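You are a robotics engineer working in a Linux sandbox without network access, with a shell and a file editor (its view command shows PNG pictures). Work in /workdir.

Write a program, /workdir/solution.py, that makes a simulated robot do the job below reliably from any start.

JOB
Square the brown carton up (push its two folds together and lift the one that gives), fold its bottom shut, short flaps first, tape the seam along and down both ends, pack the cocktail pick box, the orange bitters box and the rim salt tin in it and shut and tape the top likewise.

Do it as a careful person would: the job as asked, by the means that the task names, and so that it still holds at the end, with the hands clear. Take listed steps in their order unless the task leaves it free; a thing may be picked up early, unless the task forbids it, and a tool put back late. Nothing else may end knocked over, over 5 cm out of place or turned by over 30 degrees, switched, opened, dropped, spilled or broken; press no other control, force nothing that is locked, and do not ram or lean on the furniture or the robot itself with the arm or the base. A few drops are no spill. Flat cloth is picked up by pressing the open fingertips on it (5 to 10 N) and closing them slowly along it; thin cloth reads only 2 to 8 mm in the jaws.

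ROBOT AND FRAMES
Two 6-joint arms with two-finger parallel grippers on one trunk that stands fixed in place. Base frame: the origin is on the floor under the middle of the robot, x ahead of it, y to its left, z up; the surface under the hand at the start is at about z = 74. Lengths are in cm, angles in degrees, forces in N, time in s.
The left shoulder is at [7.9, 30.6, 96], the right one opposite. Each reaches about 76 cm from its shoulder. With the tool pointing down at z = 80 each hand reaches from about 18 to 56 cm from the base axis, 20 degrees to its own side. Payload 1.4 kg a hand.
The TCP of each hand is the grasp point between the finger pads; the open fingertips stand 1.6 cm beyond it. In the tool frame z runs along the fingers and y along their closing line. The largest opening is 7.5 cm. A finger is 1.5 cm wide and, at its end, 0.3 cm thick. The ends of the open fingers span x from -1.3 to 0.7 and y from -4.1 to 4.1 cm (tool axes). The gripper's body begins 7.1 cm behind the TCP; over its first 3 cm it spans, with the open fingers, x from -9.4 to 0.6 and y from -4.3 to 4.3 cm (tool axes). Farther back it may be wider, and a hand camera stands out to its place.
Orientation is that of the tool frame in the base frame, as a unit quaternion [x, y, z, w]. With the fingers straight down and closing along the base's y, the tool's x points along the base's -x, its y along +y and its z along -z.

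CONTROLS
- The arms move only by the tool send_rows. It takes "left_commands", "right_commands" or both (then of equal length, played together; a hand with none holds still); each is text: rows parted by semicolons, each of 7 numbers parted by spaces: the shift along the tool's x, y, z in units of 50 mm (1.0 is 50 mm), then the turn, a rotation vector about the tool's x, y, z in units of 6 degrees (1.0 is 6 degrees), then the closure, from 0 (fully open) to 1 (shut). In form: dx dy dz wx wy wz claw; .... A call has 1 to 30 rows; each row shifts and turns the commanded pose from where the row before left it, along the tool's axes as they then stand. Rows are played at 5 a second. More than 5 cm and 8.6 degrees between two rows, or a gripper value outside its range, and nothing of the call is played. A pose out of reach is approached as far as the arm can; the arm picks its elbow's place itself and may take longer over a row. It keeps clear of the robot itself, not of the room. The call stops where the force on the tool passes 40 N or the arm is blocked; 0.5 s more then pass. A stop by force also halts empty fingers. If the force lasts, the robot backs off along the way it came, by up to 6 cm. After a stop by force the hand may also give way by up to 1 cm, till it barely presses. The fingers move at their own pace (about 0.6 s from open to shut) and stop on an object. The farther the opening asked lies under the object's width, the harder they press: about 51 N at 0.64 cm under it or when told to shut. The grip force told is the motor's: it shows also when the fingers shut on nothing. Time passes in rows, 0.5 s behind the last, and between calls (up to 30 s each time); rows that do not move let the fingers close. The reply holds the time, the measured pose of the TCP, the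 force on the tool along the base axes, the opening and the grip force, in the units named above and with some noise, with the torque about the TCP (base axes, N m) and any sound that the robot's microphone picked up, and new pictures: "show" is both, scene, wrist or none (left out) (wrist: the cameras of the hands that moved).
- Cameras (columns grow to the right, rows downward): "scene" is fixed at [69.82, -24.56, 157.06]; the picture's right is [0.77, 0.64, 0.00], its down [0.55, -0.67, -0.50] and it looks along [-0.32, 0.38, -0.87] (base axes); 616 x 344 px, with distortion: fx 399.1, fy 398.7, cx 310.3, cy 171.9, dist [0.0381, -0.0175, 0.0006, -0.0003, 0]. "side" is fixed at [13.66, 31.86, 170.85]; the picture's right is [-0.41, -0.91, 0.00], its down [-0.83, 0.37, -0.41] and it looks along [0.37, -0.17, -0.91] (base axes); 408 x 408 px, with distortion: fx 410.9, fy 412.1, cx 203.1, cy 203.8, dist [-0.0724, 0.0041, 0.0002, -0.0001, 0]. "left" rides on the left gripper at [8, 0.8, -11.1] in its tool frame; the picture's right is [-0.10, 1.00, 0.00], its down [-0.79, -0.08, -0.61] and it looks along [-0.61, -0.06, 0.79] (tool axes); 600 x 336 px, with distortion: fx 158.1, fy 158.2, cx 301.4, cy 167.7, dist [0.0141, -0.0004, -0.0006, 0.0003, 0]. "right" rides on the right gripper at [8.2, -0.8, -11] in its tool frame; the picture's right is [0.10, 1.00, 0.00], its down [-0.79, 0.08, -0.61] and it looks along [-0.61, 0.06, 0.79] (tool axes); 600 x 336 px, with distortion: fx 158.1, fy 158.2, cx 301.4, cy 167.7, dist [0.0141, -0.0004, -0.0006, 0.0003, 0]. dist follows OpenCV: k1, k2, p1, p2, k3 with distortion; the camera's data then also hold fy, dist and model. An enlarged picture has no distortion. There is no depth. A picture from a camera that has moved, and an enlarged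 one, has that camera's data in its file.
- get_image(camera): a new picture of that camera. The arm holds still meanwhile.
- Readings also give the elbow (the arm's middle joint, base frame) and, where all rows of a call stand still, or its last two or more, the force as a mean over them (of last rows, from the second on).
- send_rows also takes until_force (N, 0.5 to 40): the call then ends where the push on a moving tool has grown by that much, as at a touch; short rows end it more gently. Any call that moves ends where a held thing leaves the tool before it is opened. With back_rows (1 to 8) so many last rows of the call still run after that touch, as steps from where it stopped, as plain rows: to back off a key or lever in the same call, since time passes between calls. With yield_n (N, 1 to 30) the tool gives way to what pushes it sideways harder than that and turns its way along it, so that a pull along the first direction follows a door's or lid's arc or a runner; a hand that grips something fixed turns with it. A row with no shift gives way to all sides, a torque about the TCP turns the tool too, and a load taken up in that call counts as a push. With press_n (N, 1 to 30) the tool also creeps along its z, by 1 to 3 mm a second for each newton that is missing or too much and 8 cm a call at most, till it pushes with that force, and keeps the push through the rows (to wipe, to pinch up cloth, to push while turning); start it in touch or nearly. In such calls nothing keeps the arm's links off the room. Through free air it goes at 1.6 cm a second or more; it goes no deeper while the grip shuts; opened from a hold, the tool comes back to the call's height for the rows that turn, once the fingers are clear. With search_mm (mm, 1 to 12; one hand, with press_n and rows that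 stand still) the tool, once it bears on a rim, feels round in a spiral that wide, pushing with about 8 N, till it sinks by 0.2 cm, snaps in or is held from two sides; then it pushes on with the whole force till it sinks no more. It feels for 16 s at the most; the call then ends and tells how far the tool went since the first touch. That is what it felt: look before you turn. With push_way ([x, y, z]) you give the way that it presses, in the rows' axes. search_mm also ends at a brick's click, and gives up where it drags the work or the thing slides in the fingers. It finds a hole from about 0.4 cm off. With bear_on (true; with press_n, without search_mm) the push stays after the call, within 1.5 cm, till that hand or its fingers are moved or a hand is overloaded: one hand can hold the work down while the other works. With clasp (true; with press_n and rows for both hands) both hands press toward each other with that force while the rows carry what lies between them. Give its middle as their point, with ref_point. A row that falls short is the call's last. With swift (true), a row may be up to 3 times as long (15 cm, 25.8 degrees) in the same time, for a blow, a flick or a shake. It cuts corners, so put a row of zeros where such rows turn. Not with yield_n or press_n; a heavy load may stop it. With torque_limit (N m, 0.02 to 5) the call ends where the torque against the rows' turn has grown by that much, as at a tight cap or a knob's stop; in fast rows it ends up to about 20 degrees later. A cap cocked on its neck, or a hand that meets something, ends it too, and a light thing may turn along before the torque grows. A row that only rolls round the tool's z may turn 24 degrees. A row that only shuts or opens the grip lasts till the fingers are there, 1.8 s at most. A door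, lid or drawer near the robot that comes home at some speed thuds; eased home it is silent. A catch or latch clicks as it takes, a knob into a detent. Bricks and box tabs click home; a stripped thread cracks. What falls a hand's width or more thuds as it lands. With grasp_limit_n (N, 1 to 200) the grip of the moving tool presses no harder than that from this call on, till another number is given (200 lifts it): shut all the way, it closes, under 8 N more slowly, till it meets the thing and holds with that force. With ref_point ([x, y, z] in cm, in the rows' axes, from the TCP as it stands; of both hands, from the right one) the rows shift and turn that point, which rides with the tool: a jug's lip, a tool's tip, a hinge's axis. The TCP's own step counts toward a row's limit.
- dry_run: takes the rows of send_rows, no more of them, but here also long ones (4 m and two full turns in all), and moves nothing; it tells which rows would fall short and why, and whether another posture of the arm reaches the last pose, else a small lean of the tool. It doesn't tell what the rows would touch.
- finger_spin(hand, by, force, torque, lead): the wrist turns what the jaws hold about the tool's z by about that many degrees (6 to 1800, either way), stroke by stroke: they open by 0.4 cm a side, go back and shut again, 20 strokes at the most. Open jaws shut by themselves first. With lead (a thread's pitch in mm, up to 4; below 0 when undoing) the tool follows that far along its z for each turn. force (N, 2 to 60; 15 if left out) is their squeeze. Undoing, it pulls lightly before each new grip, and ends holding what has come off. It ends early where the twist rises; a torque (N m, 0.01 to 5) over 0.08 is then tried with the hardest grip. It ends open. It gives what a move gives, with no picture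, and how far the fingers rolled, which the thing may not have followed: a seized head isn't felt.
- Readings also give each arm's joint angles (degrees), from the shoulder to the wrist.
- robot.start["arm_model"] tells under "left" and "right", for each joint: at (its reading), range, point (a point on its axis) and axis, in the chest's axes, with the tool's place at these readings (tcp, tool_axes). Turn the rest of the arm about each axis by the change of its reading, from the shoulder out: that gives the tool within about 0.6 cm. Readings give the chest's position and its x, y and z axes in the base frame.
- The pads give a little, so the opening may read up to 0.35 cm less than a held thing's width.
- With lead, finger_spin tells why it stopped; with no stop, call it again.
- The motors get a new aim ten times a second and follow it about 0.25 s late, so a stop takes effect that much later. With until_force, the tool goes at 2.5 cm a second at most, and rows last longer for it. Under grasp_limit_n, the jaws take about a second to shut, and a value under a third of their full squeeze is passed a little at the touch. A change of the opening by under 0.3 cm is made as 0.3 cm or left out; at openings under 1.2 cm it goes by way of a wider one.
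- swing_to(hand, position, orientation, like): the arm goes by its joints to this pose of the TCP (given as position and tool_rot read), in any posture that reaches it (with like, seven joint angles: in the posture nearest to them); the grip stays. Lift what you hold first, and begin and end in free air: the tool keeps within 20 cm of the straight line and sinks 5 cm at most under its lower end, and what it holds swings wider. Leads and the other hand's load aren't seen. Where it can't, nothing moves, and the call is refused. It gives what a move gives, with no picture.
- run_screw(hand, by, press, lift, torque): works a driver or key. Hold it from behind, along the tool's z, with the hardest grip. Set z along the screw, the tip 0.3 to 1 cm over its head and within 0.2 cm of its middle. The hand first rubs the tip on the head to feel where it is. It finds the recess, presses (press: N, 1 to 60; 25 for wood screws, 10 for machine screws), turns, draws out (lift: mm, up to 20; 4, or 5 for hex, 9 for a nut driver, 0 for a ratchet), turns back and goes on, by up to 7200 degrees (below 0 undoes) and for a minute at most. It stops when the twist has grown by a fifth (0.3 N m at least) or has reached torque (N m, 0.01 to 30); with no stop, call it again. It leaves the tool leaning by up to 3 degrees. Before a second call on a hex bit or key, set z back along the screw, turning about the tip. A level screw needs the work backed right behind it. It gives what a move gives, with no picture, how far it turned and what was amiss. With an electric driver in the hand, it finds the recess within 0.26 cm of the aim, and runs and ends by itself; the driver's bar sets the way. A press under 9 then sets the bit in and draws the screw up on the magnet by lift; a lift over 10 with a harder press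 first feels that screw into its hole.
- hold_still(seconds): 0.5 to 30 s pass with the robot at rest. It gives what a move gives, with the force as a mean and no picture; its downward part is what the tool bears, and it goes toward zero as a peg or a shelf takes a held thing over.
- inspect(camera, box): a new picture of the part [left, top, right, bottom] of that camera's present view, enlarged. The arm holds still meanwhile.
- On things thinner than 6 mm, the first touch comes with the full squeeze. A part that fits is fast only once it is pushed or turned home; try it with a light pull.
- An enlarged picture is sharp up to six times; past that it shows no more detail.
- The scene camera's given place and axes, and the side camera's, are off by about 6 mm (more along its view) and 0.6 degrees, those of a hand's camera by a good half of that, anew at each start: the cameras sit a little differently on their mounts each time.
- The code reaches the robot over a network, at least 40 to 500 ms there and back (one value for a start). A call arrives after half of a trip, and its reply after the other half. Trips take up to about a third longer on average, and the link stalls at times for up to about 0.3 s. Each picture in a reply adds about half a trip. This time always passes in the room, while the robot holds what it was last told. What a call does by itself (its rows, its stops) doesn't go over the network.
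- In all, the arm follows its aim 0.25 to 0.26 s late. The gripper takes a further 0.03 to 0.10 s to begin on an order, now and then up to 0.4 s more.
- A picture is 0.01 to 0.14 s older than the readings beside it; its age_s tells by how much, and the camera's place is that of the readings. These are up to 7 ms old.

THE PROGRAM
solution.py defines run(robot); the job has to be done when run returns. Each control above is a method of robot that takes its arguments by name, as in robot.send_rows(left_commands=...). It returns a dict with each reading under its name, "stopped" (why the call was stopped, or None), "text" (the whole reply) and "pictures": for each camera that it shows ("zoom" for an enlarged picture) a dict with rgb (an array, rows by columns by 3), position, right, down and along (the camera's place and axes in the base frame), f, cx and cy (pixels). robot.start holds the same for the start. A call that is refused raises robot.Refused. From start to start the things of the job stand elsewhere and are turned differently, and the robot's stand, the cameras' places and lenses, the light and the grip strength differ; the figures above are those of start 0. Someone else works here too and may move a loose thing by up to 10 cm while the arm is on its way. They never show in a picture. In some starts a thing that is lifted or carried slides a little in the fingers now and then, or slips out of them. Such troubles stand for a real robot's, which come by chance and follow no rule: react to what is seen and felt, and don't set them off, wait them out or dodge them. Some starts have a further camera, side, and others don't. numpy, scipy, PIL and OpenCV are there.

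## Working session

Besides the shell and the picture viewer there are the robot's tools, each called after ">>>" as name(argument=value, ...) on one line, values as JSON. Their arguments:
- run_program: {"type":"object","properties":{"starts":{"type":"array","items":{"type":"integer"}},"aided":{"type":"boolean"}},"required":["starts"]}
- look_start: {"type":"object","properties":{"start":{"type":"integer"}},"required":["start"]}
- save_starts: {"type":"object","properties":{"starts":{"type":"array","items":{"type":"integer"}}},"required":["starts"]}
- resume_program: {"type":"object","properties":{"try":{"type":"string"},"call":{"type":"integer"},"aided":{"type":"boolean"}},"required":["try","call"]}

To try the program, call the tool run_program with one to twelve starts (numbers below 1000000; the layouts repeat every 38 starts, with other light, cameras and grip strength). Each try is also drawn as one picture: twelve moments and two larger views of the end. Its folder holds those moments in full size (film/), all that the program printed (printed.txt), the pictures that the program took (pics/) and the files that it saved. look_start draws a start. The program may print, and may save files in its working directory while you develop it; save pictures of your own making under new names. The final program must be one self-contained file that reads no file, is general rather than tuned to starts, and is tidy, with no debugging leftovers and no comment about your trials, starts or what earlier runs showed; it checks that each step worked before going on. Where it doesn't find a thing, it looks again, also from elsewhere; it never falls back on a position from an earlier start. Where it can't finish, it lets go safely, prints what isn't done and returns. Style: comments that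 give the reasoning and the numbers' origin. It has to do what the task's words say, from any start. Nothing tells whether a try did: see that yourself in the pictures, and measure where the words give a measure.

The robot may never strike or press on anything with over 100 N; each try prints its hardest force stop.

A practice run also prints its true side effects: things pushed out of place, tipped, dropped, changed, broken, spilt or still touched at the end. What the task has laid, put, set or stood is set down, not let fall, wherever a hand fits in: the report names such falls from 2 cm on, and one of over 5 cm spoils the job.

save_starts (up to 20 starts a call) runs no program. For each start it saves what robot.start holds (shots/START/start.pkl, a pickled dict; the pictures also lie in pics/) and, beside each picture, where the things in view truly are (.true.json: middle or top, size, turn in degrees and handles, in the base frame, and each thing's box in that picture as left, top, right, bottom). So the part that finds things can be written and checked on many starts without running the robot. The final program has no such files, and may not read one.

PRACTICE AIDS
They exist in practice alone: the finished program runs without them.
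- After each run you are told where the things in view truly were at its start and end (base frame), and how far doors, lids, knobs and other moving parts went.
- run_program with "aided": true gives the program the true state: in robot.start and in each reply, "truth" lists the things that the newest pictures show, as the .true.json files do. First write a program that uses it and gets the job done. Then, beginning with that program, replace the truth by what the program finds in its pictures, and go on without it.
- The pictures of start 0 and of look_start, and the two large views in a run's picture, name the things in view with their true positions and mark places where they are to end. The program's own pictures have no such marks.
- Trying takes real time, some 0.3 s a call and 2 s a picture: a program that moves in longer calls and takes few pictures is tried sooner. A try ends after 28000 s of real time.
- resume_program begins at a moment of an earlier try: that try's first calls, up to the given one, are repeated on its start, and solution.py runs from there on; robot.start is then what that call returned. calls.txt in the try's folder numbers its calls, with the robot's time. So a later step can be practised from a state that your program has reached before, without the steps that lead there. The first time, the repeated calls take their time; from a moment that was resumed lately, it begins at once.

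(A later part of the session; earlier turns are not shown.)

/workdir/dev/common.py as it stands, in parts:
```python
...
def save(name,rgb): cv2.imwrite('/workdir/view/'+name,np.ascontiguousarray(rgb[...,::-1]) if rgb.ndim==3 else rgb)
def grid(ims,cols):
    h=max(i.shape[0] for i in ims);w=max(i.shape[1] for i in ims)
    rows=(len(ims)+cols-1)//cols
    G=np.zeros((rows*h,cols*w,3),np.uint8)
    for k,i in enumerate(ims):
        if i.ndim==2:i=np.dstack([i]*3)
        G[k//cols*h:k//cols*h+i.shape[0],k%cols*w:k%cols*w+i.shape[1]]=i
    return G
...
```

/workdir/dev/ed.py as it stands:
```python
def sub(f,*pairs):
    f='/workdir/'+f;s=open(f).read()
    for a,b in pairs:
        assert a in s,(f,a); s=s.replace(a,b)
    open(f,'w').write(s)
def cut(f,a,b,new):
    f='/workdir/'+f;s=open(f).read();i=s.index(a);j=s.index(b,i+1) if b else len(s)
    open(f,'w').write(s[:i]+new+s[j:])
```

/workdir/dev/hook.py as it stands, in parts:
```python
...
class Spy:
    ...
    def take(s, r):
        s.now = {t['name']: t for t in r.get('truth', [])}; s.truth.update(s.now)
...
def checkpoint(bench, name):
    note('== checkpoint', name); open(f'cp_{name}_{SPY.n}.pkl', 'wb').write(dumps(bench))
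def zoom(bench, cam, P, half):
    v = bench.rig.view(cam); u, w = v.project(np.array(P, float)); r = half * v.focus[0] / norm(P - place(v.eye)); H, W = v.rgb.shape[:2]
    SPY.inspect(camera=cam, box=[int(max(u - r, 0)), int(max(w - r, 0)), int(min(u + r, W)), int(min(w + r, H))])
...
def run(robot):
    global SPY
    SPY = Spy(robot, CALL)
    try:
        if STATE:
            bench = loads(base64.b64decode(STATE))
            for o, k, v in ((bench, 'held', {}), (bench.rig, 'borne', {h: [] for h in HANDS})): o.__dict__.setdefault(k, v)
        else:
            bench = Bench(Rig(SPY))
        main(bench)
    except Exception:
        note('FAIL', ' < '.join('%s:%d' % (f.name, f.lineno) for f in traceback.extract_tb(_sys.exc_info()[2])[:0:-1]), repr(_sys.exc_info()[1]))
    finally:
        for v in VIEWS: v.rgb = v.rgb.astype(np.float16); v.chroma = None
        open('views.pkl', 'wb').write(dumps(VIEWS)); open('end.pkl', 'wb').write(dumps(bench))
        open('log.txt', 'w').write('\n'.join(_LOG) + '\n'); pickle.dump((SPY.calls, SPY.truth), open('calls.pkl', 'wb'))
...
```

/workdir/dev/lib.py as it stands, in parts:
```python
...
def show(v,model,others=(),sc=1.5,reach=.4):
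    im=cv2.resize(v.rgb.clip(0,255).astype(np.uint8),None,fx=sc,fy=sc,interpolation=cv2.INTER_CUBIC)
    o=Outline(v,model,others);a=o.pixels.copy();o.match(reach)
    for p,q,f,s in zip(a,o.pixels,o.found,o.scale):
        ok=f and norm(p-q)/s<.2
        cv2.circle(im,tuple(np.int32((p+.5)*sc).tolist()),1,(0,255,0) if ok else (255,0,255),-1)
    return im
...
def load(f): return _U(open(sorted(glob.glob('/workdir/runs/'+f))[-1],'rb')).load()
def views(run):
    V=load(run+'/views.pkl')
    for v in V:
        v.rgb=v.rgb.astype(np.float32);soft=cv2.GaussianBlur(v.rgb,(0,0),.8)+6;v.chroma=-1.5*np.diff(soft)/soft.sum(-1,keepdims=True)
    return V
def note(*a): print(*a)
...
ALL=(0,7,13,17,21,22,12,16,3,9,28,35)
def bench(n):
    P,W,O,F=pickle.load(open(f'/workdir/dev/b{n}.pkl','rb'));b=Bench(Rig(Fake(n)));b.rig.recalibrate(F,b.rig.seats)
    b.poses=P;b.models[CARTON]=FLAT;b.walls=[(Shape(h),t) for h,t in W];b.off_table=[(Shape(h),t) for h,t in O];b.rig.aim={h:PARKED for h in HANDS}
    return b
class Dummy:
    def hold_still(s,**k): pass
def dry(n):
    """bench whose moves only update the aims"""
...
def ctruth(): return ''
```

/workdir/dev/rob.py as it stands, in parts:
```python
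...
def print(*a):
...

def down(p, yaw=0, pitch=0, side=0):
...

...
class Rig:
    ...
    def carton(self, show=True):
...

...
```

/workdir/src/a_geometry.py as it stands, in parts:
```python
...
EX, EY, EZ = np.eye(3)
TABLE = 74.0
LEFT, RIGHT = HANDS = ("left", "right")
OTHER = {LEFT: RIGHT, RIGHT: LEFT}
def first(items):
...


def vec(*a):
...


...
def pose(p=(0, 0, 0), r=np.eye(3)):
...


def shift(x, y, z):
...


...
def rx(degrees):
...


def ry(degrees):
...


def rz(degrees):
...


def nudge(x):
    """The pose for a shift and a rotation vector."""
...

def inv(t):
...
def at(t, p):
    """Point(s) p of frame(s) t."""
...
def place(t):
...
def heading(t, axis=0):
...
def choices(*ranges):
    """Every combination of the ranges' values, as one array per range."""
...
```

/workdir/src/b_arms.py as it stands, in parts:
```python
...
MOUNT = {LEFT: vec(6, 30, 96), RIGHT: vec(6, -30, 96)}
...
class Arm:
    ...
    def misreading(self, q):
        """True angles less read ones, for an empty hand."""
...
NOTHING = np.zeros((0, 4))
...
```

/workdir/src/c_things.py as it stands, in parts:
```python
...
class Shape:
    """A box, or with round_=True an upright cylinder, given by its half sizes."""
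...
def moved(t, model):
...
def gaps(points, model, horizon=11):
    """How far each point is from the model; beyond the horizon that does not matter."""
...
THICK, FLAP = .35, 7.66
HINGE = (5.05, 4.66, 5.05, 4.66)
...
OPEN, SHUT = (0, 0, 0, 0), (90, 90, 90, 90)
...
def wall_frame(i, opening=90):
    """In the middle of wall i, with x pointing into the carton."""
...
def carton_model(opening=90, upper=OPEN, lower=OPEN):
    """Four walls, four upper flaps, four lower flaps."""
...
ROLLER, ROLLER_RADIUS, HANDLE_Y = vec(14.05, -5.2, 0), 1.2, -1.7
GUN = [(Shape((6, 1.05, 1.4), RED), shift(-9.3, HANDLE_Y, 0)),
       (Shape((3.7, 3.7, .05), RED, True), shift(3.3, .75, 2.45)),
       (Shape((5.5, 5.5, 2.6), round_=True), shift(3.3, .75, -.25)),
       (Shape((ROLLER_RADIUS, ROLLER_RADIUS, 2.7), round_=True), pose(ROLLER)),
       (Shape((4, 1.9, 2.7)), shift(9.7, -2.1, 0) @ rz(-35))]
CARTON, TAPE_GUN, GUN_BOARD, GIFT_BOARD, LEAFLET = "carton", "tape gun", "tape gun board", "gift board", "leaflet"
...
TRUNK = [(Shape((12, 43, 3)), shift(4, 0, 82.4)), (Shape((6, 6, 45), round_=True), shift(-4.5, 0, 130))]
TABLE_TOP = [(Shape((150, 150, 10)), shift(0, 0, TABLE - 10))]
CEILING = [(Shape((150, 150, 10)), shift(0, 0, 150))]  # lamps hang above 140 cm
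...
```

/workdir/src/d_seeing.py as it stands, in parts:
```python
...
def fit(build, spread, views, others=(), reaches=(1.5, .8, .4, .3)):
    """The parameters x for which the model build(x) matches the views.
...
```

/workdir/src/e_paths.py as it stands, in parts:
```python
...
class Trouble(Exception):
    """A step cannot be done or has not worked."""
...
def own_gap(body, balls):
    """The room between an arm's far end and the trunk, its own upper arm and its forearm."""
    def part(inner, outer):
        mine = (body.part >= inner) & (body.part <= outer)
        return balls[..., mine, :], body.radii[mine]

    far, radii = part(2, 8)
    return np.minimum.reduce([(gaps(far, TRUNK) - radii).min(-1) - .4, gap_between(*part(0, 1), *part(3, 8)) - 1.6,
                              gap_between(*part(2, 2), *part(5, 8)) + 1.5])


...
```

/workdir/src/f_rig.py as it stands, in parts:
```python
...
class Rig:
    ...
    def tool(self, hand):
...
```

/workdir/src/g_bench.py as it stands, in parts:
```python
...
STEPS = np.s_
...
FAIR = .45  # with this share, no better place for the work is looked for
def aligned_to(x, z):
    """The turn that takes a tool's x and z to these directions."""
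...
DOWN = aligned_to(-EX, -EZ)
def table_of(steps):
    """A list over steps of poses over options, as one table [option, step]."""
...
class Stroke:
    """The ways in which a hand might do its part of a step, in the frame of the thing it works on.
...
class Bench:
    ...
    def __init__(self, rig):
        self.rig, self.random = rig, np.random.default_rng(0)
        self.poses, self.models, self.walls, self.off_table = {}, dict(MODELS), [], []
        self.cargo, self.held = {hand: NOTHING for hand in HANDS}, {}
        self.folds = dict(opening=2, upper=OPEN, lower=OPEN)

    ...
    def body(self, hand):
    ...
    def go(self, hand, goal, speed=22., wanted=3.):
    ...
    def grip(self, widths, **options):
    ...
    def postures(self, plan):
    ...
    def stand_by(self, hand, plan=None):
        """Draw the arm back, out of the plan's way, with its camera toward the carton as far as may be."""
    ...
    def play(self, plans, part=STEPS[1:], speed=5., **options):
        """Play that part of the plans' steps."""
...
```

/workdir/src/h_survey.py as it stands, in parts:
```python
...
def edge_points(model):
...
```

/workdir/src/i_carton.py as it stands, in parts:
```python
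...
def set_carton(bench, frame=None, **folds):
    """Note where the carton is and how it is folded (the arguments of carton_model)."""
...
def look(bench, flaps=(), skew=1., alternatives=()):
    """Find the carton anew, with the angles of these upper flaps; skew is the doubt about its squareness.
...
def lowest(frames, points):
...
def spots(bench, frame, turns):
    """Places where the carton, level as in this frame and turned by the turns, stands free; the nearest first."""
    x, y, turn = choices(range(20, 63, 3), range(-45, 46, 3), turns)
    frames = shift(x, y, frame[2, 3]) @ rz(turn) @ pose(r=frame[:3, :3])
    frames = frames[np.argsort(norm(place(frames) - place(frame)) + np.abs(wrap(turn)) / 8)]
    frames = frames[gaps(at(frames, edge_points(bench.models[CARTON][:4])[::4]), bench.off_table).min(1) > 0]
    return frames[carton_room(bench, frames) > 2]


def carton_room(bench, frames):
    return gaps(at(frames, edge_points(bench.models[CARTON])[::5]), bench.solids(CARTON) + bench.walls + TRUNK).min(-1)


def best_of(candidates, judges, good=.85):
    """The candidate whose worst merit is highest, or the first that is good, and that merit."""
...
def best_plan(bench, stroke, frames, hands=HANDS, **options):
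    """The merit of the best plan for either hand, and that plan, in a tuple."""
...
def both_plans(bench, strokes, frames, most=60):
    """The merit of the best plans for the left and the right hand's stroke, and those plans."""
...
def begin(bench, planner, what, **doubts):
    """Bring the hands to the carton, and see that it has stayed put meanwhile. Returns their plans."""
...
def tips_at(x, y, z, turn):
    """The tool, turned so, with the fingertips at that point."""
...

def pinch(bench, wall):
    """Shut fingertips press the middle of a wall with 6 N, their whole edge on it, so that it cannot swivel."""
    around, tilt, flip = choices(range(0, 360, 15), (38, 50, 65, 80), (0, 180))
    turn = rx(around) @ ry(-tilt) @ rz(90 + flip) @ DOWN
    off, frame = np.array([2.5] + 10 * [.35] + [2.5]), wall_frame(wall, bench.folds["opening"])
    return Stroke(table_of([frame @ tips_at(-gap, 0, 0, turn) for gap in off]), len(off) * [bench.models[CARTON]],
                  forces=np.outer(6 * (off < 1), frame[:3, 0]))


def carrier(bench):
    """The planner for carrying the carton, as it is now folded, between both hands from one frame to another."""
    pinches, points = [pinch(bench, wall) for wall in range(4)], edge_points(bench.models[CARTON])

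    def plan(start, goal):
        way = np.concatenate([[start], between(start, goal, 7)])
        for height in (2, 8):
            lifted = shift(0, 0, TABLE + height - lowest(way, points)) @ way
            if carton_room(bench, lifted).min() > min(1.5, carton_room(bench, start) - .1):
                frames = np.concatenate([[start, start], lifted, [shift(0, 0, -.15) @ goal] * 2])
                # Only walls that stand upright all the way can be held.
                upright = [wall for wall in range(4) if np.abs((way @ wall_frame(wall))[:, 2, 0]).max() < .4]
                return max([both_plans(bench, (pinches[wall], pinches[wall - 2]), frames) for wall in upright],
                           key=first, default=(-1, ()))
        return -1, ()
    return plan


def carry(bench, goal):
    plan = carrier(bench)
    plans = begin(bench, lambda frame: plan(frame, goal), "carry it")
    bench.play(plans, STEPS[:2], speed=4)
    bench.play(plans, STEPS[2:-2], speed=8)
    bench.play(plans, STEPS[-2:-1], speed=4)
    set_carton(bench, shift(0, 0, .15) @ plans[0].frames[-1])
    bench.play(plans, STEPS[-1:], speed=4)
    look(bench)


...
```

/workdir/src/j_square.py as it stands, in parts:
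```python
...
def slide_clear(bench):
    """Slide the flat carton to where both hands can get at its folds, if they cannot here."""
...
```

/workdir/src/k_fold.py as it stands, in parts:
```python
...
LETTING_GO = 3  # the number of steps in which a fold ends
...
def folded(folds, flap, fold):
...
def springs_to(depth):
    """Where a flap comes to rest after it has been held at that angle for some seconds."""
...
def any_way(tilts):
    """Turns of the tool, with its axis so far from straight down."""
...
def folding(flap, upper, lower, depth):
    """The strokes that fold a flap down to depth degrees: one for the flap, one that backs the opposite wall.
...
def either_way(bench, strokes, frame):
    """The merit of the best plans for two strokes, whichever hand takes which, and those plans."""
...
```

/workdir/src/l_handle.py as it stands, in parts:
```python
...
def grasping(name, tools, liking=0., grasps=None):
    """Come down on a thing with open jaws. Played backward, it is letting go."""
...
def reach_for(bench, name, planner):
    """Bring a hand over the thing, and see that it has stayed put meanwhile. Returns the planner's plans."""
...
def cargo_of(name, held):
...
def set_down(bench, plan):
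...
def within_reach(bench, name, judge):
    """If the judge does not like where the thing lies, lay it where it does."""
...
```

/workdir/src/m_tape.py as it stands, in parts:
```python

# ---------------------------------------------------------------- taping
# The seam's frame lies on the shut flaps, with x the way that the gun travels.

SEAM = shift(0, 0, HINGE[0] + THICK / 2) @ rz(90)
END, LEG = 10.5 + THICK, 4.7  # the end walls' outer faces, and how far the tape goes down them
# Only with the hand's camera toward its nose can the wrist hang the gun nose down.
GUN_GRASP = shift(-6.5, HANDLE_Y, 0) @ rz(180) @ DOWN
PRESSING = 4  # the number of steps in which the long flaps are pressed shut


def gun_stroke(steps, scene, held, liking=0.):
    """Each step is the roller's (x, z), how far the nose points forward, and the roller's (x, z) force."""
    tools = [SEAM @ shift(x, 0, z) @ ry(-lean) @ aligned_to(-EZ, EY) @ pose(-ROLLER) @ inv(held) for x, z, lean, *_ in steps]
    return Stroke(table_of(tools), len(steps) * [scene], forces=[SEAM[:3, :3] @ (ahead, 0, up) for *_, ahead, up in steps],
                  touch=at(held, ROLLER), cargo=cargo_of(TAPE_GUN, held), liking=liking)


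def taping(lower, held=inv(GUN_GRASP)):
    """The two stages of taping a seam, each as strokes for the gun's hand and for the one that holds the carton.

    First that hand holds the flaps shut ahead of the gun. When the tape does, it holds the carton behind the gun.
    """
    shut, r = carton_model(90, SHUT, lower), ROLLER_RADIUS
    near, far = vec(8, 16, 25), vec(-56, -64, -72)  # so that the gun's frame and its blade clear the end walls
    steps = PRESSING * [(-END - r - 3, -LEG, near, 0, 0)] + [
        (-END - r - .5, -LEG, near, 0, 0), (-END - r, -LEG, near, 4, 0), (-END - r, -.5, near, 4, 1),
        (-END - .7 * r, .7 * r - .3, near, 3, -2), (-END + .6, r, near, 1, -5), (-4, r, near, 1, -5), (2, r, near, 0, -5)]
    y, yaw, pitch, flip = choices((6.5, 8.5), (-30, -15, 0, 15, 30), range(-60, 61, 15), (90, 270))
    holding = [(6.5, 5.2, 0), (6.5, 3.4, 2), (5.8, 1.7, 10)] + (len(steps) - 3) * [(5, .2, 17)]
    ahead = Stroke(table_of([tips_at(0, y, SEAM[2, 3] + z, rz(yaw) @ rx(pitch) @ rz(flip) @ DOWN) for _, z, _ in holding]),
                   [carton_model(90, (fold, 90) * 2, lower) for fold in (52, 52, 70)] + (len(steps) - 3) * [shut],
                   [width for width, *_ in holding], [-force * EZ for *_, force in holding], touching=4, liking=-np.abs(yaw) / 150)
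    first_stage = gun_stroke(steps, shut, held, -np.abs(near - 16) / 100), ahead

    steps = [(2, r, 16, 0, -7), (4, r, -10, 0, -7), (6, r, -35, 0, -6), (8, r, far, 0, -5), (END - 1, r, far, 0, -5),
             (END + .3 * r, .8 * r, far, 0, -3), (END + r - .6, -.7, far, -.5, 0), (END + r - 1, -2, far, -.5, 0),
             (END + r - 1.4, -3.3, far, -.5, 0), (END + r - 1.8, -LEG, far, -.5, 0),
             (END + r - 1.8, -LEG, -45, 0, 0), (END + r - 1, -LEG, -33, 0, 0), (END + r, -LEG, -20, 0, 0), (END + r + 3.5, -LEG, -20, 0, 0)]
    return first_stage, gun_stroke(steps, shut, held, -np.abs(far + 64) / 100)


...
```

View /workdir/view/p.png

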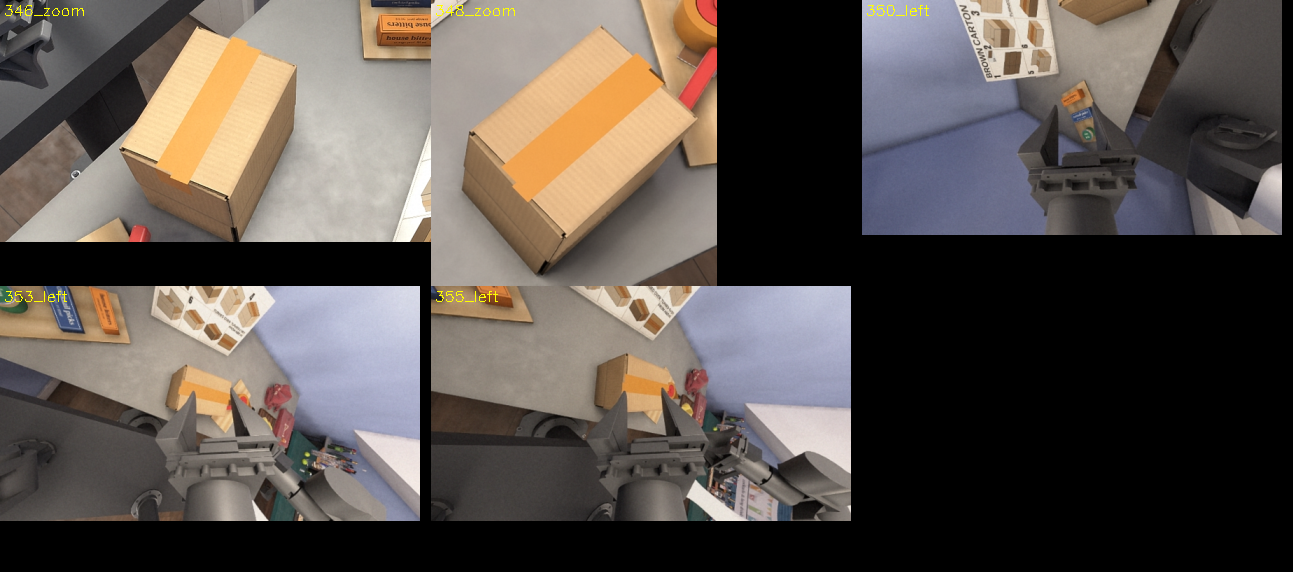

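```bash
cd /workdir/dev
cat > t20.py <<'E'
from lib import *
b=dry(0);b.poses={};b.walls=[]
z,lower=((86.7,OPEN),(79.2,SHUT))[int(sys.argv[1])]
held=inv(GUN_GRASP);A=taping(lower)[0];r=1.2;shut=carton_model(90,SHUT,lower);far=vec(-54,-62,-72)
gun=gun_stroke([(END-2,r,far,0,-5),(END+r,0,far,-4,0),(END+r,-LEG,far,-4,0),(END+r+.8,-LEG,-28,-3,0)],shut,held)
turn=any_way((8,22,38,52,66));way,x,y=choices(range(len(turn)),(-5.5,0,5.5),(-8,-3,2,7))
hold=Stroke(table_of([tips_at(x,y,SEAM[2,3]+h,turn[way.astype(int)]) for h in (3,.3,.3,.3)]),4*[shut],forces=-12*EZ)
c=lambda m:'.' if m<0 else str(min(int(m*10),9))
R=range(-15,106,15);print(z,list(R),'A B')
for y in (-30,-20,-10,0,10):
  for x in (32,38,44,50):
    o=['','']
    for a in R:
      K=shift(x,y,z)@rz(a)
      o[0]+=c(both_plans(b,A[::-1],K,300)[0]);o[1]+=c(both_plans(b,(hold,gun),K,700)[0])
    print('%3d %3d'%(x,y),*o)
E
python3 t20.py 0 > /tmp/o0 & python3 t20.py 1 > /tmp/o1; wait; paste /tmp/o0 /tmp/o1
```

```text
86.7 [-15, 0, 15, 30, 45, 60, 75, 90, 105] A B	79.2 [-15, 0, 15, 30, 45, 60, 75, 90, 105] A B
 32 -30 9999..... ..5......	 32 -30 6999..... .........
 38 -30 99996.... ...7.....	 38 -30 99996.... .........
 44 -30 99999.... 2..7.....	 44 -30 99999.... 3........
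 50 -30 .9999.... 3...4....	 50 -30 999993... 4........
 32 -20 .99996... ..5......	 32 -20 .49996... ..6......
 38 -20 999999... ...79....	 38 -20 .99999... ..76.....
 44 -20 999999... ...79....	 44 -20 799999... ...7.....
 50 -20 999999... ...494...	 50 -20 999999... ...6.....
 32 -10 49999992. .........	 32 -10 ..599992. .........
 38 -10 99999992. ...6.....	 38 -10 .3999992. .2.6.....
 44 -10 9999999.. ...7992..	 44 -10 5999999.. ...78....
 50 -10 999999... ....7963.	 50 -10 999999... ...79....
 32   0 .99999994 .........	 32   0 ..5999994 .........
 38   0 99999999. .......3.	 38   0 77999999. .........
 44   0 9999999.. ....79962	 44   0 9999999.. ..3.49...
 50   0 999999... ....7999.	 50   0 999999... ..5.79...
 32  10 .9999999. .........	 32  10 .99999999 .........
 38  10 4999999.. ........9	 38  10 39999999. .........
 44  10 9999999.. .....7999	 44  10 9999999.. .....39..
 50  10 999999... .....4999	 50  10 999999... .....79..
```

```bash
cd /workdir/dev && cat > /tmp/a.py <<'E'
import sys;sys.path.insert(0,'/workdir/dev')
from lib import *
b=load('048*/cp_gun*');held=b.held[RIGHT][1];I=[]
for v in views('048*')+views('049*'):
    if v.camera=='right' and 225<v.call<285:
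        r=v.stance[RIGHT][0];a=b.rig.arms[RIGHT];tool=a.tool(r+a.misreading(r))
        x,s,c=fit(lambda x:moved(tool@nudge(vec(x[0],0,x[1],0,x[2],0))@held,GUN),(1,1,8),[v]);print(v.call,x,s,c)
        I.append(show(v,moved(tool@held,GUN),sc=1))
save('p.png',grid(I[:1]+I[-1:],2));print(held,inv(GUN_GRASP))
E
python3 /tmp/a.py
```

```text
234 [0.22 0.21 3.5 ] 0.6875 22
240 [0.35 0.76 6.61] 0.7666666666666667 23
244 [0.33 0.77 6.55] 0.7666666666666667 23
250 [0.22 0.17 3.18] 0.5454545454545454 18
261 [0.34 0.67 6.7 ] 0.8125 26
283 [0.42 0.55 7.49] 0.8 24
[[ 1.  -0.   0.   6.5]
 [-0.  -1.   0.  -1.7]
 [ 0.   0.  -1.   0. ]
 [ 0.   0.   0.   1. ]] [[ 1.  -0.   0.   6.5]
 [-0.  -1.   0.  -1.7]
 [ 0.   0.  -1.  -0. ]
 [ 0.   0.   0.   1. ]]
```

View /workdir/view/p.png

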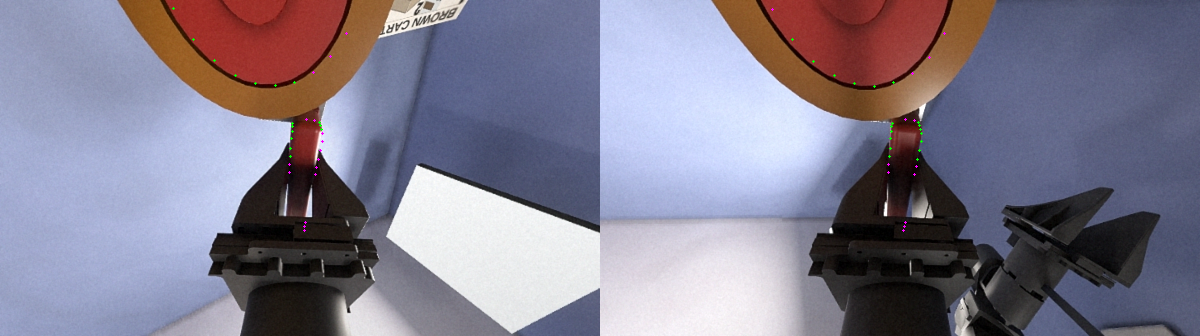

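```bash
cd /workdir/dev && cat > /tmp/e.py <<'E'
import sys;sys.path.insert(0,'/workdir/dev')
from ed import *
open('/workdir/src/m_tape.py','w').write('''

# ---------------------------------------------------------------- taping
# The seam's frame lies on the shut flaps, with x the way that the gun travels.

SEAM = shift(0, 0, HINGE[0] + THICK / 2) @ rz(90)
END, LEG = 10.5 + THICK, 5.8  # the end walls' outer faces, and how far the tape goes down them
# Only with the hand's camera toward its nose can the wrist hang the gun nose down.
GUN_GRASP = shift(-6.5, HANDLE_Y, 0) @ rz(180) @ DOWN
PRESSING = 4  # the number of steps in which the long flaps are pressed shut
CUTTING = 3  # the number of steps in which the tape is cut


def gun_stroke(steps, scene, held, liking):
    """Each step is the roller's (x, z), how far the nose points forward, and the roller's (x, z) force."""
    tools = [SEAM @ shift(x, 0, z) @ ry(-lean) @ aligned_to(-EZ, EY) @ pose(-ROLLER) @ inv(held) for x, z, lean, *_ in steps]
    return Stroke(table_of(tools), len(steps) * [scene], forces=[SEAM[:3, :3] @ (ahead, 0, up) for *_, ahead, up in steps],
                  touch=at(held, ROLLER), cargo=cargo_of(TAPE_GUN, held), liking=liking)


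def taping(bench):
    """The strokes of the hand that holds the carton and of the gun: at the near end, along the top, at the far end.

    The tape sticks only under a few newtons, more than the carton's friction on the table takes.
    So the other hand presses on the flaps ahead of the gun at first, and beside it at last.
    """
    held = bench.held[RIGHT][1] if RIGHT in bench.held else inv(GUN_GRASP)
    upper, lower, r = bench.folds["upper"], bench.folds["lower"], ROLLER_RADIUS
    shut = carton_model(90, SHUT, lower)
    near, far = vec(8, 16, 25), vec(-56, -64, -72)  # so that the gun's frame and its blade clear the end walls
    steps = PRESSING * [(-END - r - 3, -LEG, near, 0, 0)] + [
        (-END - r - .5, -LEG, near, 0, 0), (-END - r, -LEG, near, 5, 0), (-END - r, -.5, near, 5, 1),
        (-END - .7 * r, .7 * r - .3, near, 3, -3), (-END + .6, r, near, 1, -7), (-4, r, near, 1, -8), (2, r, near, 0, -8)]
    y, yaw, pitch, flip = choices((6.5, 8.5), (-30, -15, 0, 15, 30), range(-60, 61, 15), (90, 270))
    holding = [(7.2, 7, 0), (7.2, 3.2, 2), (6, 1.7, 10)] + (len(steps) - 3) * [(5, .1, 18)]
    ahead = Stroke(table_of([tips_at(0, y, SEAM[2, 3] + z, rz(yaw) @ rx(pitch) @ rz(flip) @ DOWN) for _, z, _ in holding]),
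                   [carton_model(90, np.maximum(upper, fold), lower) for fold in (0, 54, 70)] + (len(steps) - 3) * [shut],
                   [width for width, *_ in holding], [-force * EZ for *_, force in holding], touching=4, liking=-np.abs(yaw) / 150)
    near_end = ahead, gun_stroke(steps, shut, held, -np.abs(near - 16) / 100)

    steps = [(2.5, r, 12, 0, -8), (4, r, -10, 0, -9), (6, r, -35, 0, -7), (8, r, far, 0, -6)]
    top = gun_stroke(steps, shut, held, -np.abs(far + 64) / 100)

    steps = 2 * [(8, r, far, 0, -6)] + [
        (END - .6, r, far, 0, -6), (END + .6 * r, .7 * r, far, -3, -3), (END + r, -1, far, -5, -.5),
        (END + r, -LEG, far, -5, -.5), (END + r, -LEG, -45, -5, 0), (END + r + .9, -LEG, -26, -4, 0), (END + r + 3.5, -LEG, -26, 0, 0)]
    turn = any_way((8, 22, 38, 52, 66))
    way, x, y = choices(range(len(turn)), (-5.2, 0, 5.2), (-6, -2, 2, 6))
    heights = [3] + (len(steps) - 1) * [.1]
    beside = Stroke(table_of([tips_at(x, y, SEAM[2, 3] + z, turn[way.astype(int)]) for z in heights]), len(steps) * [shut],
                    forces=[-20 * (z < 1) * EZ for z in heights], liking=-np.abs(x) / 40 - np.abs(y - 1) / 30)
    return near_end, top, (beside, gun_stroke(steps, shut, held, -np.abs(far + 64) / 100))


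def gun_taking(bench, t):
    return best_plan(bench, grasping(TAPE_GUN, GUN_GRASP[None]), t, [RIGHT], things=[TAPE_GUN])


def seam_planner(bench):
    """The planner for taping from whichever end is handier. Its plans are those for the near end."""
    near_end, top, far_end = taping(bench)

    def plan(frame):
        merit = 1
        for stroke in (far_end[1], near_end[1], top):
            if (merit := min(merit, best_plan(bench, stroke, frame, [RIGHT])[0])) < 0:
                return -1, ()
        near, plans = both_plans(bench, near_end, frame)
        merit = min(merit, near, both_plans(bench, far_end, frame, 1000)[0] if plans else -1)
        return (merit, plans) if merit > 0 else (-1, ())
    return lambda frame: max(plan(frame), plan(frame @ rz(180)), key=first)


def rolled(bench, plans, part):
    """Play these steps, and tell whether the tape was heard running off the roll without parting."""
    bench.rig.heard = ""
    bench.play(plans, part, speed=4)
    return "rip" in bench.rig.heard and "snap" not in bench.rig.heard


def lay_strip(bench):
    """One pass of the gun. Tells whether the tape has run from its first touch to the end of the far leg."""
    plans = begin(bench, seam_planner(bench), "tape it")
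    (_, top, far_end), frame = taping(bench), plans[0].frames[0]
    bench.play(plans, STEPS[:PRESSING], speed=4)
    ran = [rolled(bench, plans, STEPS[PRESSING:PRESSING + 2]), rolled(bench, plans, STEPS[PRESSING + 2:])]
    set_carton(bench, upper=SHUT)
    bench.play(plans[:1], STEPS[:1])
    plans, last = best_plan(bench, top, frame, [RIGHT])[1], both_plans(bench, far_end, frame, 3000)[1]
    if not plans or not last:
        return False
    bench.stand_by(LEFT, plans[0])
    ran.append(rolled(bench, plans, STEPS[:]))
    bench.grip({LEFT: 0})
    bench.play(last[1:], STEPS[:1])
    bench.go(LEFT, bench.postures(last[0])[0])
    bench.play(last, STEPS[:2], speed=4)
    ran += [rolled(bench, last, STEPS[2:-CUTTING - 1]), rolled(bench, last, STEPS[-CUTTING - 1:-CUTTING])]
    note(ran, ctruth())
    bench.play(last, STEPS[-CUTTING:])
    bench.play(last[:1], STEPS[:1])
    bench.stand_by(LEFT, last[1])
    return all(ran)


def tape_seam(bench):
    within_reach(bench, TAPE_GUN, lambda t: gun_taking(bench, t)[0])
    for _ in range(3):
        position(bench, seam_planner)
        rest, = reach_for(bench, TAPE_GUN, lambda t: gun_taking(bench, t))
        take(bench, TAPE_GUN, rest)
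        done = lay_strip(bench)
        set_down(bench, rest)
        look(bench, (0, 2), alternatives=[dict(upper=(54, 90, 54, 90))])
        if done and min(bench.folds["upper"]) > 80:
            set_carton(bench, upper=SHUT)
            return
    raise Trouble("the tape does not stick")
''')
cut('src/i_carton.py','def pinch(','def carrier(','''def pinch(bench, wall):
    """Shut fingertips press the middle of a wall, their whole edge on it, so that it cannot swivel.

    With no flap folded, more than 4 N shears the carton.
    """
    around, tilt, flip = choices(range(0, 360, 15), (38, 50, 65, 80), (0, 180))
    turn = rx(around) @ ry(-tilt) @ rz(90 + flip) @ DOWN
    off, frame = np.array([2.5] + 10 * [.35] + [2.5]), wall_frame(wall, bench.folds["opening"])
    force = 4 if max(*bench.folds["upper"], *bench.folds["lower"]) < 45 else 7 + 3 * len(bench.packed)
    return Stroke(table_of([frame @ tips_at(-gap, 0, 0, turn) for gap in off]), len(off) * [bench.models[CARTON]],
                  forces=np.outer(force * (off < 1), frame[:3, 0]))


''')
cut('src/i_carton.py','def carry(',None,'''def carry(bench, planner):
    plans = begin(bench, planner, "carry it")
    bench.play(plans, STEPS[:2], speed=4)
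    bench.play(plans, STEPS[2:-2], speed=8)
    note(ctruth())
    bench.play(plans, STEPS[-2:-1], speed=4)
    set_carton(bench, shift(0, 0, .15) @ plans[0].frames[-1])
    bench.play(plans, STEPS[-1:], speed=4)
    look(bench, skew=5)


def position(bench, planning):
    """Unless a step can be done where the carton is, carry it to where it can. planning(bench) is its planner.

    Where the wrists cannot turn the carton that far in one go, it is set down on the way.
    """
    for _ in range(5):
        frame, planner, carrying = bench.poses[CARTON], planning(bench), carrier(bench)
        if (merit := planner(frame)[0]) > FAIR:
            break
        goal, better = best_of(spots(bench, frame, range(-90, 91, 10)),
                               [lambda goal: planner(goal)[0], lambda goal: carrying(goal, goal)[0] + .2], .7)
        note('position', merit, better, goal is not None and (place(goal)[:2], round(heading(goal, 1) - 90), round(heading(frame, 1) - 90)))
        if goal is None or better < merit + .1:
            break
        stops = [goal, *spots(bench, goal, range(-60, 61, 15))[:400]]
        stop, _ = best_of(stops, [lambda stop: carrying(frame, stop)[0]], FAIR)
        if stop is None:
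            break
        carry(bench, lambda start: carrying(start, stop))
    return planning(bench)


def tipping(bench):
    """The planner for a quarter turn about the carton's length that raises the end which is to be shut."""
    carrying, points = carrier(bench), edge_points(bench.models[CARTON])

    def plan(frame):
        goals = frame @ ry(vec(90, -90))
        goals = shift(0, 0, TABLE - lowest(goals, points)) @ goals
        return max([carrying(frame, goal) for goal in goals[(goals[:, 2, 2] > frame[2, 2] + .5) & steady(bench, goals)]],
                   key=first, default=(-1, ()))
    return plan


def stand_up(bench):
    while bench.poses[CARTON][2, 2] < .5:
        carry(bench, position(bench, tipping))
''')
sub('src/i_carton.py',('''    frames = frames[gaps(at(frames, edge_points(bench.models[CARTON][:4])[::4]), bench.off_table).min(1) > 0]
''','''    frames = frames[steady(bench, frames)]
'''),('def carton_room(','''def steady(bench, frames):
    return gaps(at(frames, edge_points(bench.models[CARTON][:4])[::4]), bench.off_table).min(-1) > 0


def carton_room('''))
sub('src/g_bench.py',("self.cargo, self.held = {hand: NOTHING for hand in HANDS}, {}","self.cargo, self.held, self.packed = {hand: NOTHING for hand in HANDS}, {}, {}"))
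sub('src/e_paths.py',("(gaps(far, TRUNK) - radii)","(gaps(far, TRUNK + SHOULDER[OTHER[body.arm.hand]]) - radii)"),("far end and the trunk, its own","far end and the trunk, the other shoulder, its own"))
sub('src/c_things.py',("TABLE_TOP = ","SHOULDER = {hand: [(Shape((5.3, 5.3, 9), round_=True), pose(MOUNT[hand] - EZ))] for hand in HANDS}\nTABLE_TOP = "))
sub('dev/hook.py',("(bench, 'held', {}),","(bench, 'held', {}), (bench, 'packed', {}),"))
open('/workdir/src/k_fold.py','a').write('''

def fold_planner(bench, flap, depth):
    strokes = folding(flap, bench.folds["upper"], bench.folds["lower"], depth)
    return lambda frame: either_way(bench, strokes, frame)


def fold_down(bench, flap, depth):
    for _ in range(3):
        upper = bench.folds["upper"]
        plans = begin(bench, position(bench, lambda bench: fold_planner(bench, flap, depth)), "fold it")
        bench.play(plans, STEPS[:-LETTING_GO])
        bench.rig.robot.hold_still(seconds=6)  # the crease sets with time
        bench.play(plans, STEPS[-LETTING_GO:])
        set_carton(bench, upper=folded(upper, flap, springs_to(depth)))
        look(bench, [flap], 3, [dict(upper=folded(upper, flap, fold)) for fold in (3, 25, 50)])
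        if bench.folds["upper"][flap] > min(springs_to(depth), 90) - 10:
            return
    raise Trouble("a flap does not stay folded")


def fold_pair(bench, flaps, depth):
    """Fold two opposite flaps, the handier one first."""
    for flap in sorted(flaps, key=lambda flap: -fold_planner(bench, flap, depth)(bench.poses[CARTON])[0]):
        fold_down(bench, flap, depth)


def fold_bottom(bench):
    """The long flaps jam on short ones that stand up at all, so these are creased far into the empty carton."""
    fold_pair(bench, (1, 3), 156)
    fold_pair(bench, (0, 2), 93)


def turn_over(bench):
    set_carton(bench, bench.poses[CARTON] @ ry(180), opening=180 - bench.folds["opening"], upper=OPEN, lower=SHUT)
    stand_up(bench)
''')
E
python3 /tmp/e.py; cat > t21.py <<'E'
from lib import *
import lib
N=[int(a) for a in sys.argv[2:]] or [a for a in ALL if a not in(9,35)][int(sys.argv[1])::2]
for n in N:
    b=dry(n);t0=time.time();L=[];lib.note=lambda *a:L.append(' '.join('%.2f'%x if isinstance(x,float) else str(x) for x in a if not isinstance(x,list)))
    lib.rolled=lambda b,p,s:(b.play(p,s),True)[1]
    try:
        slide_clear(b);set_carton(b,opening=90)
        for f in (stand_up,fold_bottom,tape_seam,turn_over):
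            f(b);L.append('<%s %.0fs>'%(f.__name__,time.time()-t0))
        set_carton(b,upper=(52,90,52,90));tape_seam(b)
    except Trouble as e: L.append(repr(e).upper())
    import re
    print(n,re.sub(r'array|np.float64|[\[\]()]| it\b|tape gun|ition',"",'|'.join(x for x in L if x)).replace('1.00','1').replace('  ',' '),'%.0fs'%(time.time()-t0),flush=True)
E
(python3 t21.py 0 & python3 t21.py 1; wait)
```

```text
7 pos -1 0.89 38., 12., 10, 40|carry 1|carry 0.89|<stand_up 6s>|fold 0.69|pos 0.24 0.69 38., 12., 0, 10|carry 1|fold 0.69|fold 1|fold 1|<fold_bottom 40s>|fetch -1 0.88 0., 0., 0., 45.0|take 1 right|pos -1 0.92 41., 9., 80, 0|carry 0.95|pos -1 0.92 41., 9., 80, 50|carry 1|take 0.88 right|tape 0.92|<tape_seam 65s>|pos -1 0.93 41., 9., 10, 80|carry 0.91|pos -1 0.93 41., 9., 10, 40|carry 1|carry 0.93|pos 0.25 0.71 38., 9., 0, 10|carry 1|carry 0.71|<turn_over 82s>|pos -1 0.81 41., 12., 80, 0|carry 0.91|pos -1 0.81 41., 12., 80, 50|carry 0.91|take 0.88 right|tape 0.81 117s
0 pos -1 1 38., 9., 5, -15|carry 1|carry 1|<stand_up 6s>|fold 0.69|fold 0.69|fold 1|fold 1|<fold_bottom 18s>|fetch -1 1 0., 0., 0., -45.0|take 1 right|pos -1 1 44., 6., 65, 5|carry 0.93|pos -1 0.94 44., 6., 70, 50|carry 0.91|take 1 right|tape 0.94|<tape_seam 56s>|pos -1 0.72 44., 6., 10, 70|carry 0.91|pos -1 0.72 44., 6., 10, 40|carry 1|carry 0.72|pos -1 1 38., 6., 0, 10|carry 1|carry 1|<turn_over 72s>|pos -1 0.90 44., 3., 60, 0|carry 0.95|pos -1 0.93 44., 0., 55, 45|carry 0.91|take 1 right|tape 0.93 120s
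17 slide -1.86 0.96 27.77 2.5 81.85 32.  3.  81.85|slide 1|carry 0.98|<stand_up 4s>|fold 0.69|fold 0.69|fold 1|fold 1|<fold_bottom 16s>|fetch -1 1 0., 0., 0., 30.0|take 1 right|pos -1 0.64 35., -15., 20, 0|carry 1|take 1 right|tape 0.64|<tape_seam 63s>|pos -1 0.91 35., -15., 10, 20|carry 1|carry 0.91|pos -1 0.83 35., -12., 0, 10|carry 1|carry 0.83|<turn_over 75s>|pos -1 0.93 41., -6., 0, 0|carry 1|take 1 right|tape 0.93 102s
13 carry 0.92|<stand_up 1s>|fold 0.69|fold 0.69|fold 1|fold 1|<fold_bottom 13s>|fetch -1 1 0., 0., 0., 29.999999999999996|take 1 right|pos -1 0.88 44., -3., 50, 0|carry 0.70|take 1 right|tape 0.88|<tape_seam 88s>|pos -1 1 44., -3., 0, 50|carry 0.93|carry 1|pos -1 1 41., -6., 0, 0|carry 1|carry 1|<turn_over 98s>|take 1 right|tape 0.74 109s
22 pos -1 0.89 41., 3., 1, -9|carry 1|carry 0.89|<stand_up 5s>|fold 0.69|fold 0.68|fold 1|fold 1|<fold_bottom 16s>|fetch -1 0.79 0., 0., 0., 45.0|take 1 right|pos -1 0.97 47., 3., 61, 1|carry 0.93|pos 0.28 0.74 47., 3., 56, 46|carry 1|take 0.79 right|tape 0.74|<tape_seam 63s>|pos -1 0.80 47., 3., 6, 56|carry 0.57|carry 0.80|pos -1 0.90 41., 9., 6, 6|carry 1|carry 0.90|<turn_over 72s>|pos -1 0.77 47., 0., 16, 6|carry 1|take 0.79 right|tape 0.77 95s
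21 pos -1 0.89 35., 12., 10, 0|carry 1|carry 0.89|<stand_up 5s>|fold 0.69|fold 0.69|fold 1|fold 1|<fold_bottom 16s>|fetch -1 1 0., 0., 0., 59.99999999999999|take 1 right|pos -1 0.85 41., 12., 80, 10|carry 0.91|pos -1 0.90 44., 9., 75, 65|carry 1|take 1 right|tape 0.90|<tape_seam 45s>|pos -1 1 44., 9., 5, 75|carry 0.91|pos -1 0.91 44., 9., 10, 50|carry 0.95|carry 0.91|pos -1 0.91 38., 9., 0, 10|carry 1|carry 0.91|<turn_over 62s>|pos -1 0.81 41., 12., 80, 0|carry 0.95|pos -1 0.81 41., 12., 80, 50|carry 0.91|take 1 right|tape 0.81 95s
12 slide -1 0.86 32.01 25.32 81.85 35.  30.  81.85|slide 1|pos -1 0.20 False|TROUBLE'THE HANDS CANNOT GET AT THE CARTON TO CARRY IT' 10s
3 slide -1.94 0.86 35.12 -16.06 81.85 35.  -18.  81.85|slide 1|pos -1 0.25 35., -21., 1, -9|carry 1|TROUBLE'THE RIGHT ARM FINDS NO FREE WAY' 10s
16 slide -1 0.96 30.9 29.59 81.85 32.  30.  81.85|slide 1|pos -1 0.25 32., 21., 0, 10|carry 1|pos 0.25 0.25 32., 21., 0, 0|carry 0.25|<stand_up 20s>|fold 0.69|fold 0.69|fold 1|fold 1|<fold_bottom 32s>|fetch -1 0.89 -8., -8., 0., 45.0|take 1 right|pos -1 0.20 False|take 0.89 right|TROUBLE'THE HANDS CANNOT GET AT THE CARTON TO TAPE IT' 43s
28 slide -1 0.86 38.74 -27.08 81.85 38.  -24.  81.85|slide 1|pos -1 0.20 False|TROUBLE'THE HANDS CANNOT GET AT THE CARTON TO CARRY IT' 5s
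```

```bash
cd /workdir/dev && cat > w3.py <<'E'
def main(bench):
    rig=bench.rig
    set_carton(bench,upper=(52,95,52,95))
    tape_seam(bench);checkpoint(bench,'taped')
    for c in rig.seats: zoom(bench,c,place(bench.poses[CARTON]),17)
    turn_over(bench);checkpoint(bench,'flipped')
    for c in rig.seats: zoom(bench,c,place(bench.poses[CARTON]),17)
E
./B w3.py 046 f293; cat > L <<'E'
#!/bin/bash
d=/workdir/runs/${1:-$(ls /workdir/runs | tail -1)}; echo $d; sed -E 's/array|np.float64//g; s/([0-9]\.[0-9]{2})[0-9]+/\1/g; s/  +/ /g' $d/log.txt | cut -c1-${2:-200}
E
```

```text
/workdir/runs/046_start0/cp_f293_178.pkl
```

>>> resume_program(try="046_start0", call=178, aided=true)

```text
start 0: the program ran to its end; ended at 778 s after 98 calls; force stops 0; side effects: none; picture: runs/050_start0/film.png
truly, at the start (base frame, cm): brown carton middle [41.3, 12.3, 74.2], turned -105.0 degrees; cocktail pick box middle [41.1, 44.8, 76.0], turned -141.0 degrees; brown carton inside top [37.0, 13.5, 81.8], turned -105.0 degrees; orange bitters box middle [46.7, 37.8, 76.9], turned -141.0 degrees; rim salt tin middle [35.3, 52.0, 76.8], turned -141.0 degrees; brown carton back bottom flap middle [28.8, 0.1, 75.1], turned to 0.0 degrees (shut 90.0, open 0.0); brown carton back wall middle [37.4, -2.2, 75.1], turned to 178.0 degrees (shut 90.0, open 0.0); gift board middle [40.8, 45.2, 74.4], turned -141.0 degrees; brown carton front bottom flap middle [32.7, 14.6, 74.2], turned to 0.0 degrees (shut 90.0, open 0.0); brown carton back top flap middle [46.0, -4.5, 75.1], turned to 0.0 degrees (shut 90.0, open 0.0); brown carton left bottom flap middle [33.9, 17.4, 74.8], turned to 0.0 degrees (shut 90.0, open 0.0); brown carton left wall middle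 [42.1, 15.2, 74.8], turned to 2.0 degrees (shut 90.0, open 0.0); brown carton front top flap middle [49.9, 10.0, 74.2], turned to 0.0 degrees (shut 90.0, open 0.0); brown carton left top flap middle [50.3, 13.0, 74.8], turned to 0.0 degrees (shut 90.0, open 0.0); red tape gun middle [45.7, -29.5, 77.8], turned -17.0 degrees; tape gun board middle [46.1, -29.9, 74.4], turned -107.0 degrees
truly, at the end (base frame, cm): brown carton middle [27.5, 13.8, 86.6], turned -6.0 degrees; cocktail pick box middle [41.1, 44.8, 76.0], turned -141.0 degrees; brown carton inside top [28.3, 21.5, 91.1], turned -6.0 degrees; orange bitters box middle [46.7, 37.8, 76.9], turned -141.0 degrees; rim salt tin middle [35.3, 52.0, 76.8], turned -141.0 degrees; red tape gun middle [46.5, -29.6, 77.8], turned -60.0 degrees; tape gun board middle [46.1, -29.9, 74.4], turned -107.0 degrees; brown carton back bottom flap middle [29.4, 26.0, 94.0], turned to 52.9 degrees (shut 90.0, open 0.0); brown carton back wall middle [29.7, 29.1, 86.6], turned to 92.6 degrees (shut 90.0, open 0.0); brown carton right bottom flap middle [35.5, 20.9, 90.8], turned to 97.2 degrees (shut 90.0, open 0.0); brown carton front bottom flap middle [27.8, 16.7, 94.2], turned to 49.7 degrees (shut 90.0, open 0.0); brown carton left bottom flap middle [21.7, 22.0, 90.8], turned to 97.3 degrees (shut 90.0, open 0.0); brown carton right wall middle [39.2, 20.4, 86.6], turned to 87.4 degrees (shut 90.0, open 0.0); brown carton left wall middle [18.0, 22.6, 86.6], turned to 87.4 degrees (shut 90.0, open 0.0); brown carton back top flap middle [29.7, 29.0, 77.8], turned to 1.1 degrees (shut 90.0, open 0.0); brown carton right top flap middle [39.2, 20.3, 78.2], turned to 0.1 degrees (shut 90.0, open 0.0)
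truly, parts that move: brown carton back bottom flap turns from 90 (shut) to 0 (open) degrees: 0 at the start, 0 to 90.5 on the way, 52.9 at the end; brown carton back wall turns from 90 (shut) to 0 (open) degrees: 178 at the start, 87.6 to 178 on the way, 92.6 at the end; brown carton front bottom flap turns from 90 (shut) to 0 (open) degrees: 0 at the start, 0 to 90.5 on the way, 49.7 at the end; brown carton back top flap turns from 90 (shut) to 0 (open) degrees: 0 at the start, -1.2 to 1.9 on the way, 1.1 at the end; brown carton left bottom flap turns from 90 (shut) to 0 (open) degrees: 0 at the start, 0 to 97.9 on the way, 97.3 at the end; brown carton left wall turns from 90 (shut) to 0 (open) degrees: 2 at the start, 2 to 92.4 on the way, 87.4 at the end; brown carton front top flap turns from 90 (shut) to 0 (open) degrees: 0 at the start, -0.5 to 2.7 on the way, -0.5 at the end; brown carton left top flap turns from 90 (shut) to 0 (open) degrees: 0 at the start, -0.1 to 0 on the way, -0 at the end
```

```bash
cd /workdir/dev && ./F zoom 4 0 9 0.55
```

```text
/workdir/runs/050_start0
178 fetch tape gun -1 1 (([0., 0., 0.]), (-44.99))
178 take tape gun 1.00 right
185 locate tape gun 0.83 1 err [-0.3 -0.6 0. ] 0.5
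198 locate tape gun 0.84 1 err [-0.6 -0.8 0. ] 0.3
198 position -1 0.97 (([44., 3.]), 59, -11)
198 carry it 1.00 ['left', 'right']
205 look 0.79 1 [0.1 0. ] 87.56 [] err [-0.8 -0.2 0.1] 0.9 |C 28.3 3.9 86.6 y -100.0 t 90 W 87 b 98 98 52 52 t 0 0 1 2
208 |C 38.4 -0.4 88.5 y -60.0 t 91 W 87 b 98 98 52 52 t 0 0 0 1
214 look 0.89 1 [0.3 0.2] 87.42 [] err [-0.7 -0.3 0.1] 0.8 |C 38.4 -0.2 86.6 y -60.0 t 90 W 87 b 98 98 52 52 t 0 0 0 1
214 position -1 1 (([44., 3.]), 60, 30)
214 carry it 0.91 ['left', 'right']
220 look 0.67 1 [-0. -0.] 87.58 [] err [-0.7 -0.3 0.1] 0.8 |C 38.4 -0.2 86.6 y -60.0 t 90 W 87 b 98 98 52 52 t 0 0 0 1
223 |C 41.2 -3.7 88.4 y -29.0 t 89 W 87 b 98 98 52 52 t 0 0 0 1
229 look 0.67 1 [-0.1 -0.1] 86.56 [] err [-0.7 -0.3 0.1] 0.8 |C 40.9 -3.5 86.6 y -29.0 t 90 W 87 b 98 98 52 52 t 0 0 0 1
229 take tape gun 1.00 right
235 locate tape gun 0.79 1 err [-0.6 -0.9 0. ] -0.5
239 tape it 1 ['left', 'right']
248 look 0.77 1 [0. 0.] 87.11 [] err [-0.7 -0.3 0.1] 0.8 |C 40.9 -3.5 86.6 y -29.0 t 90 W 87 b 98 98 52 52 t 0 - 0 1
251 heard rip
253 heard rip, rip
255 heard snap
263 [False, True, False, False, False] |C 24.9 8.7 86.6 y -33.0 t 90 W 90 b 98 97 62 53 t - 0 0 1
276 look 0.13 6 [-6.9 12.3] 87.01 [91.4 32.8] err [ 6.3 -1.8 0.1] 14.6 |C 27.5 13.8 86.6 y -6.0 t 90 W 87 b 97 97 50 53 t - 0 - 1
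276 FAIL look:1234 < tape_seam:1883 < main:1970 Trouble('the carton does not look as it should')Traceback (most recent call last):
  File "/workdir/dev/pics.py", line 14, in <module>
    save('p.png',grid(ims,cols));print(len(fs))
                 ~~~~^^^^^^^^^^
  File "/workdir/dev/common.py", line 10, in grid
    h=max(i.shape[0] for i in ims);w=max(i.shape[1] for i in ims)
ValueError: max() iterable argument is empty
```

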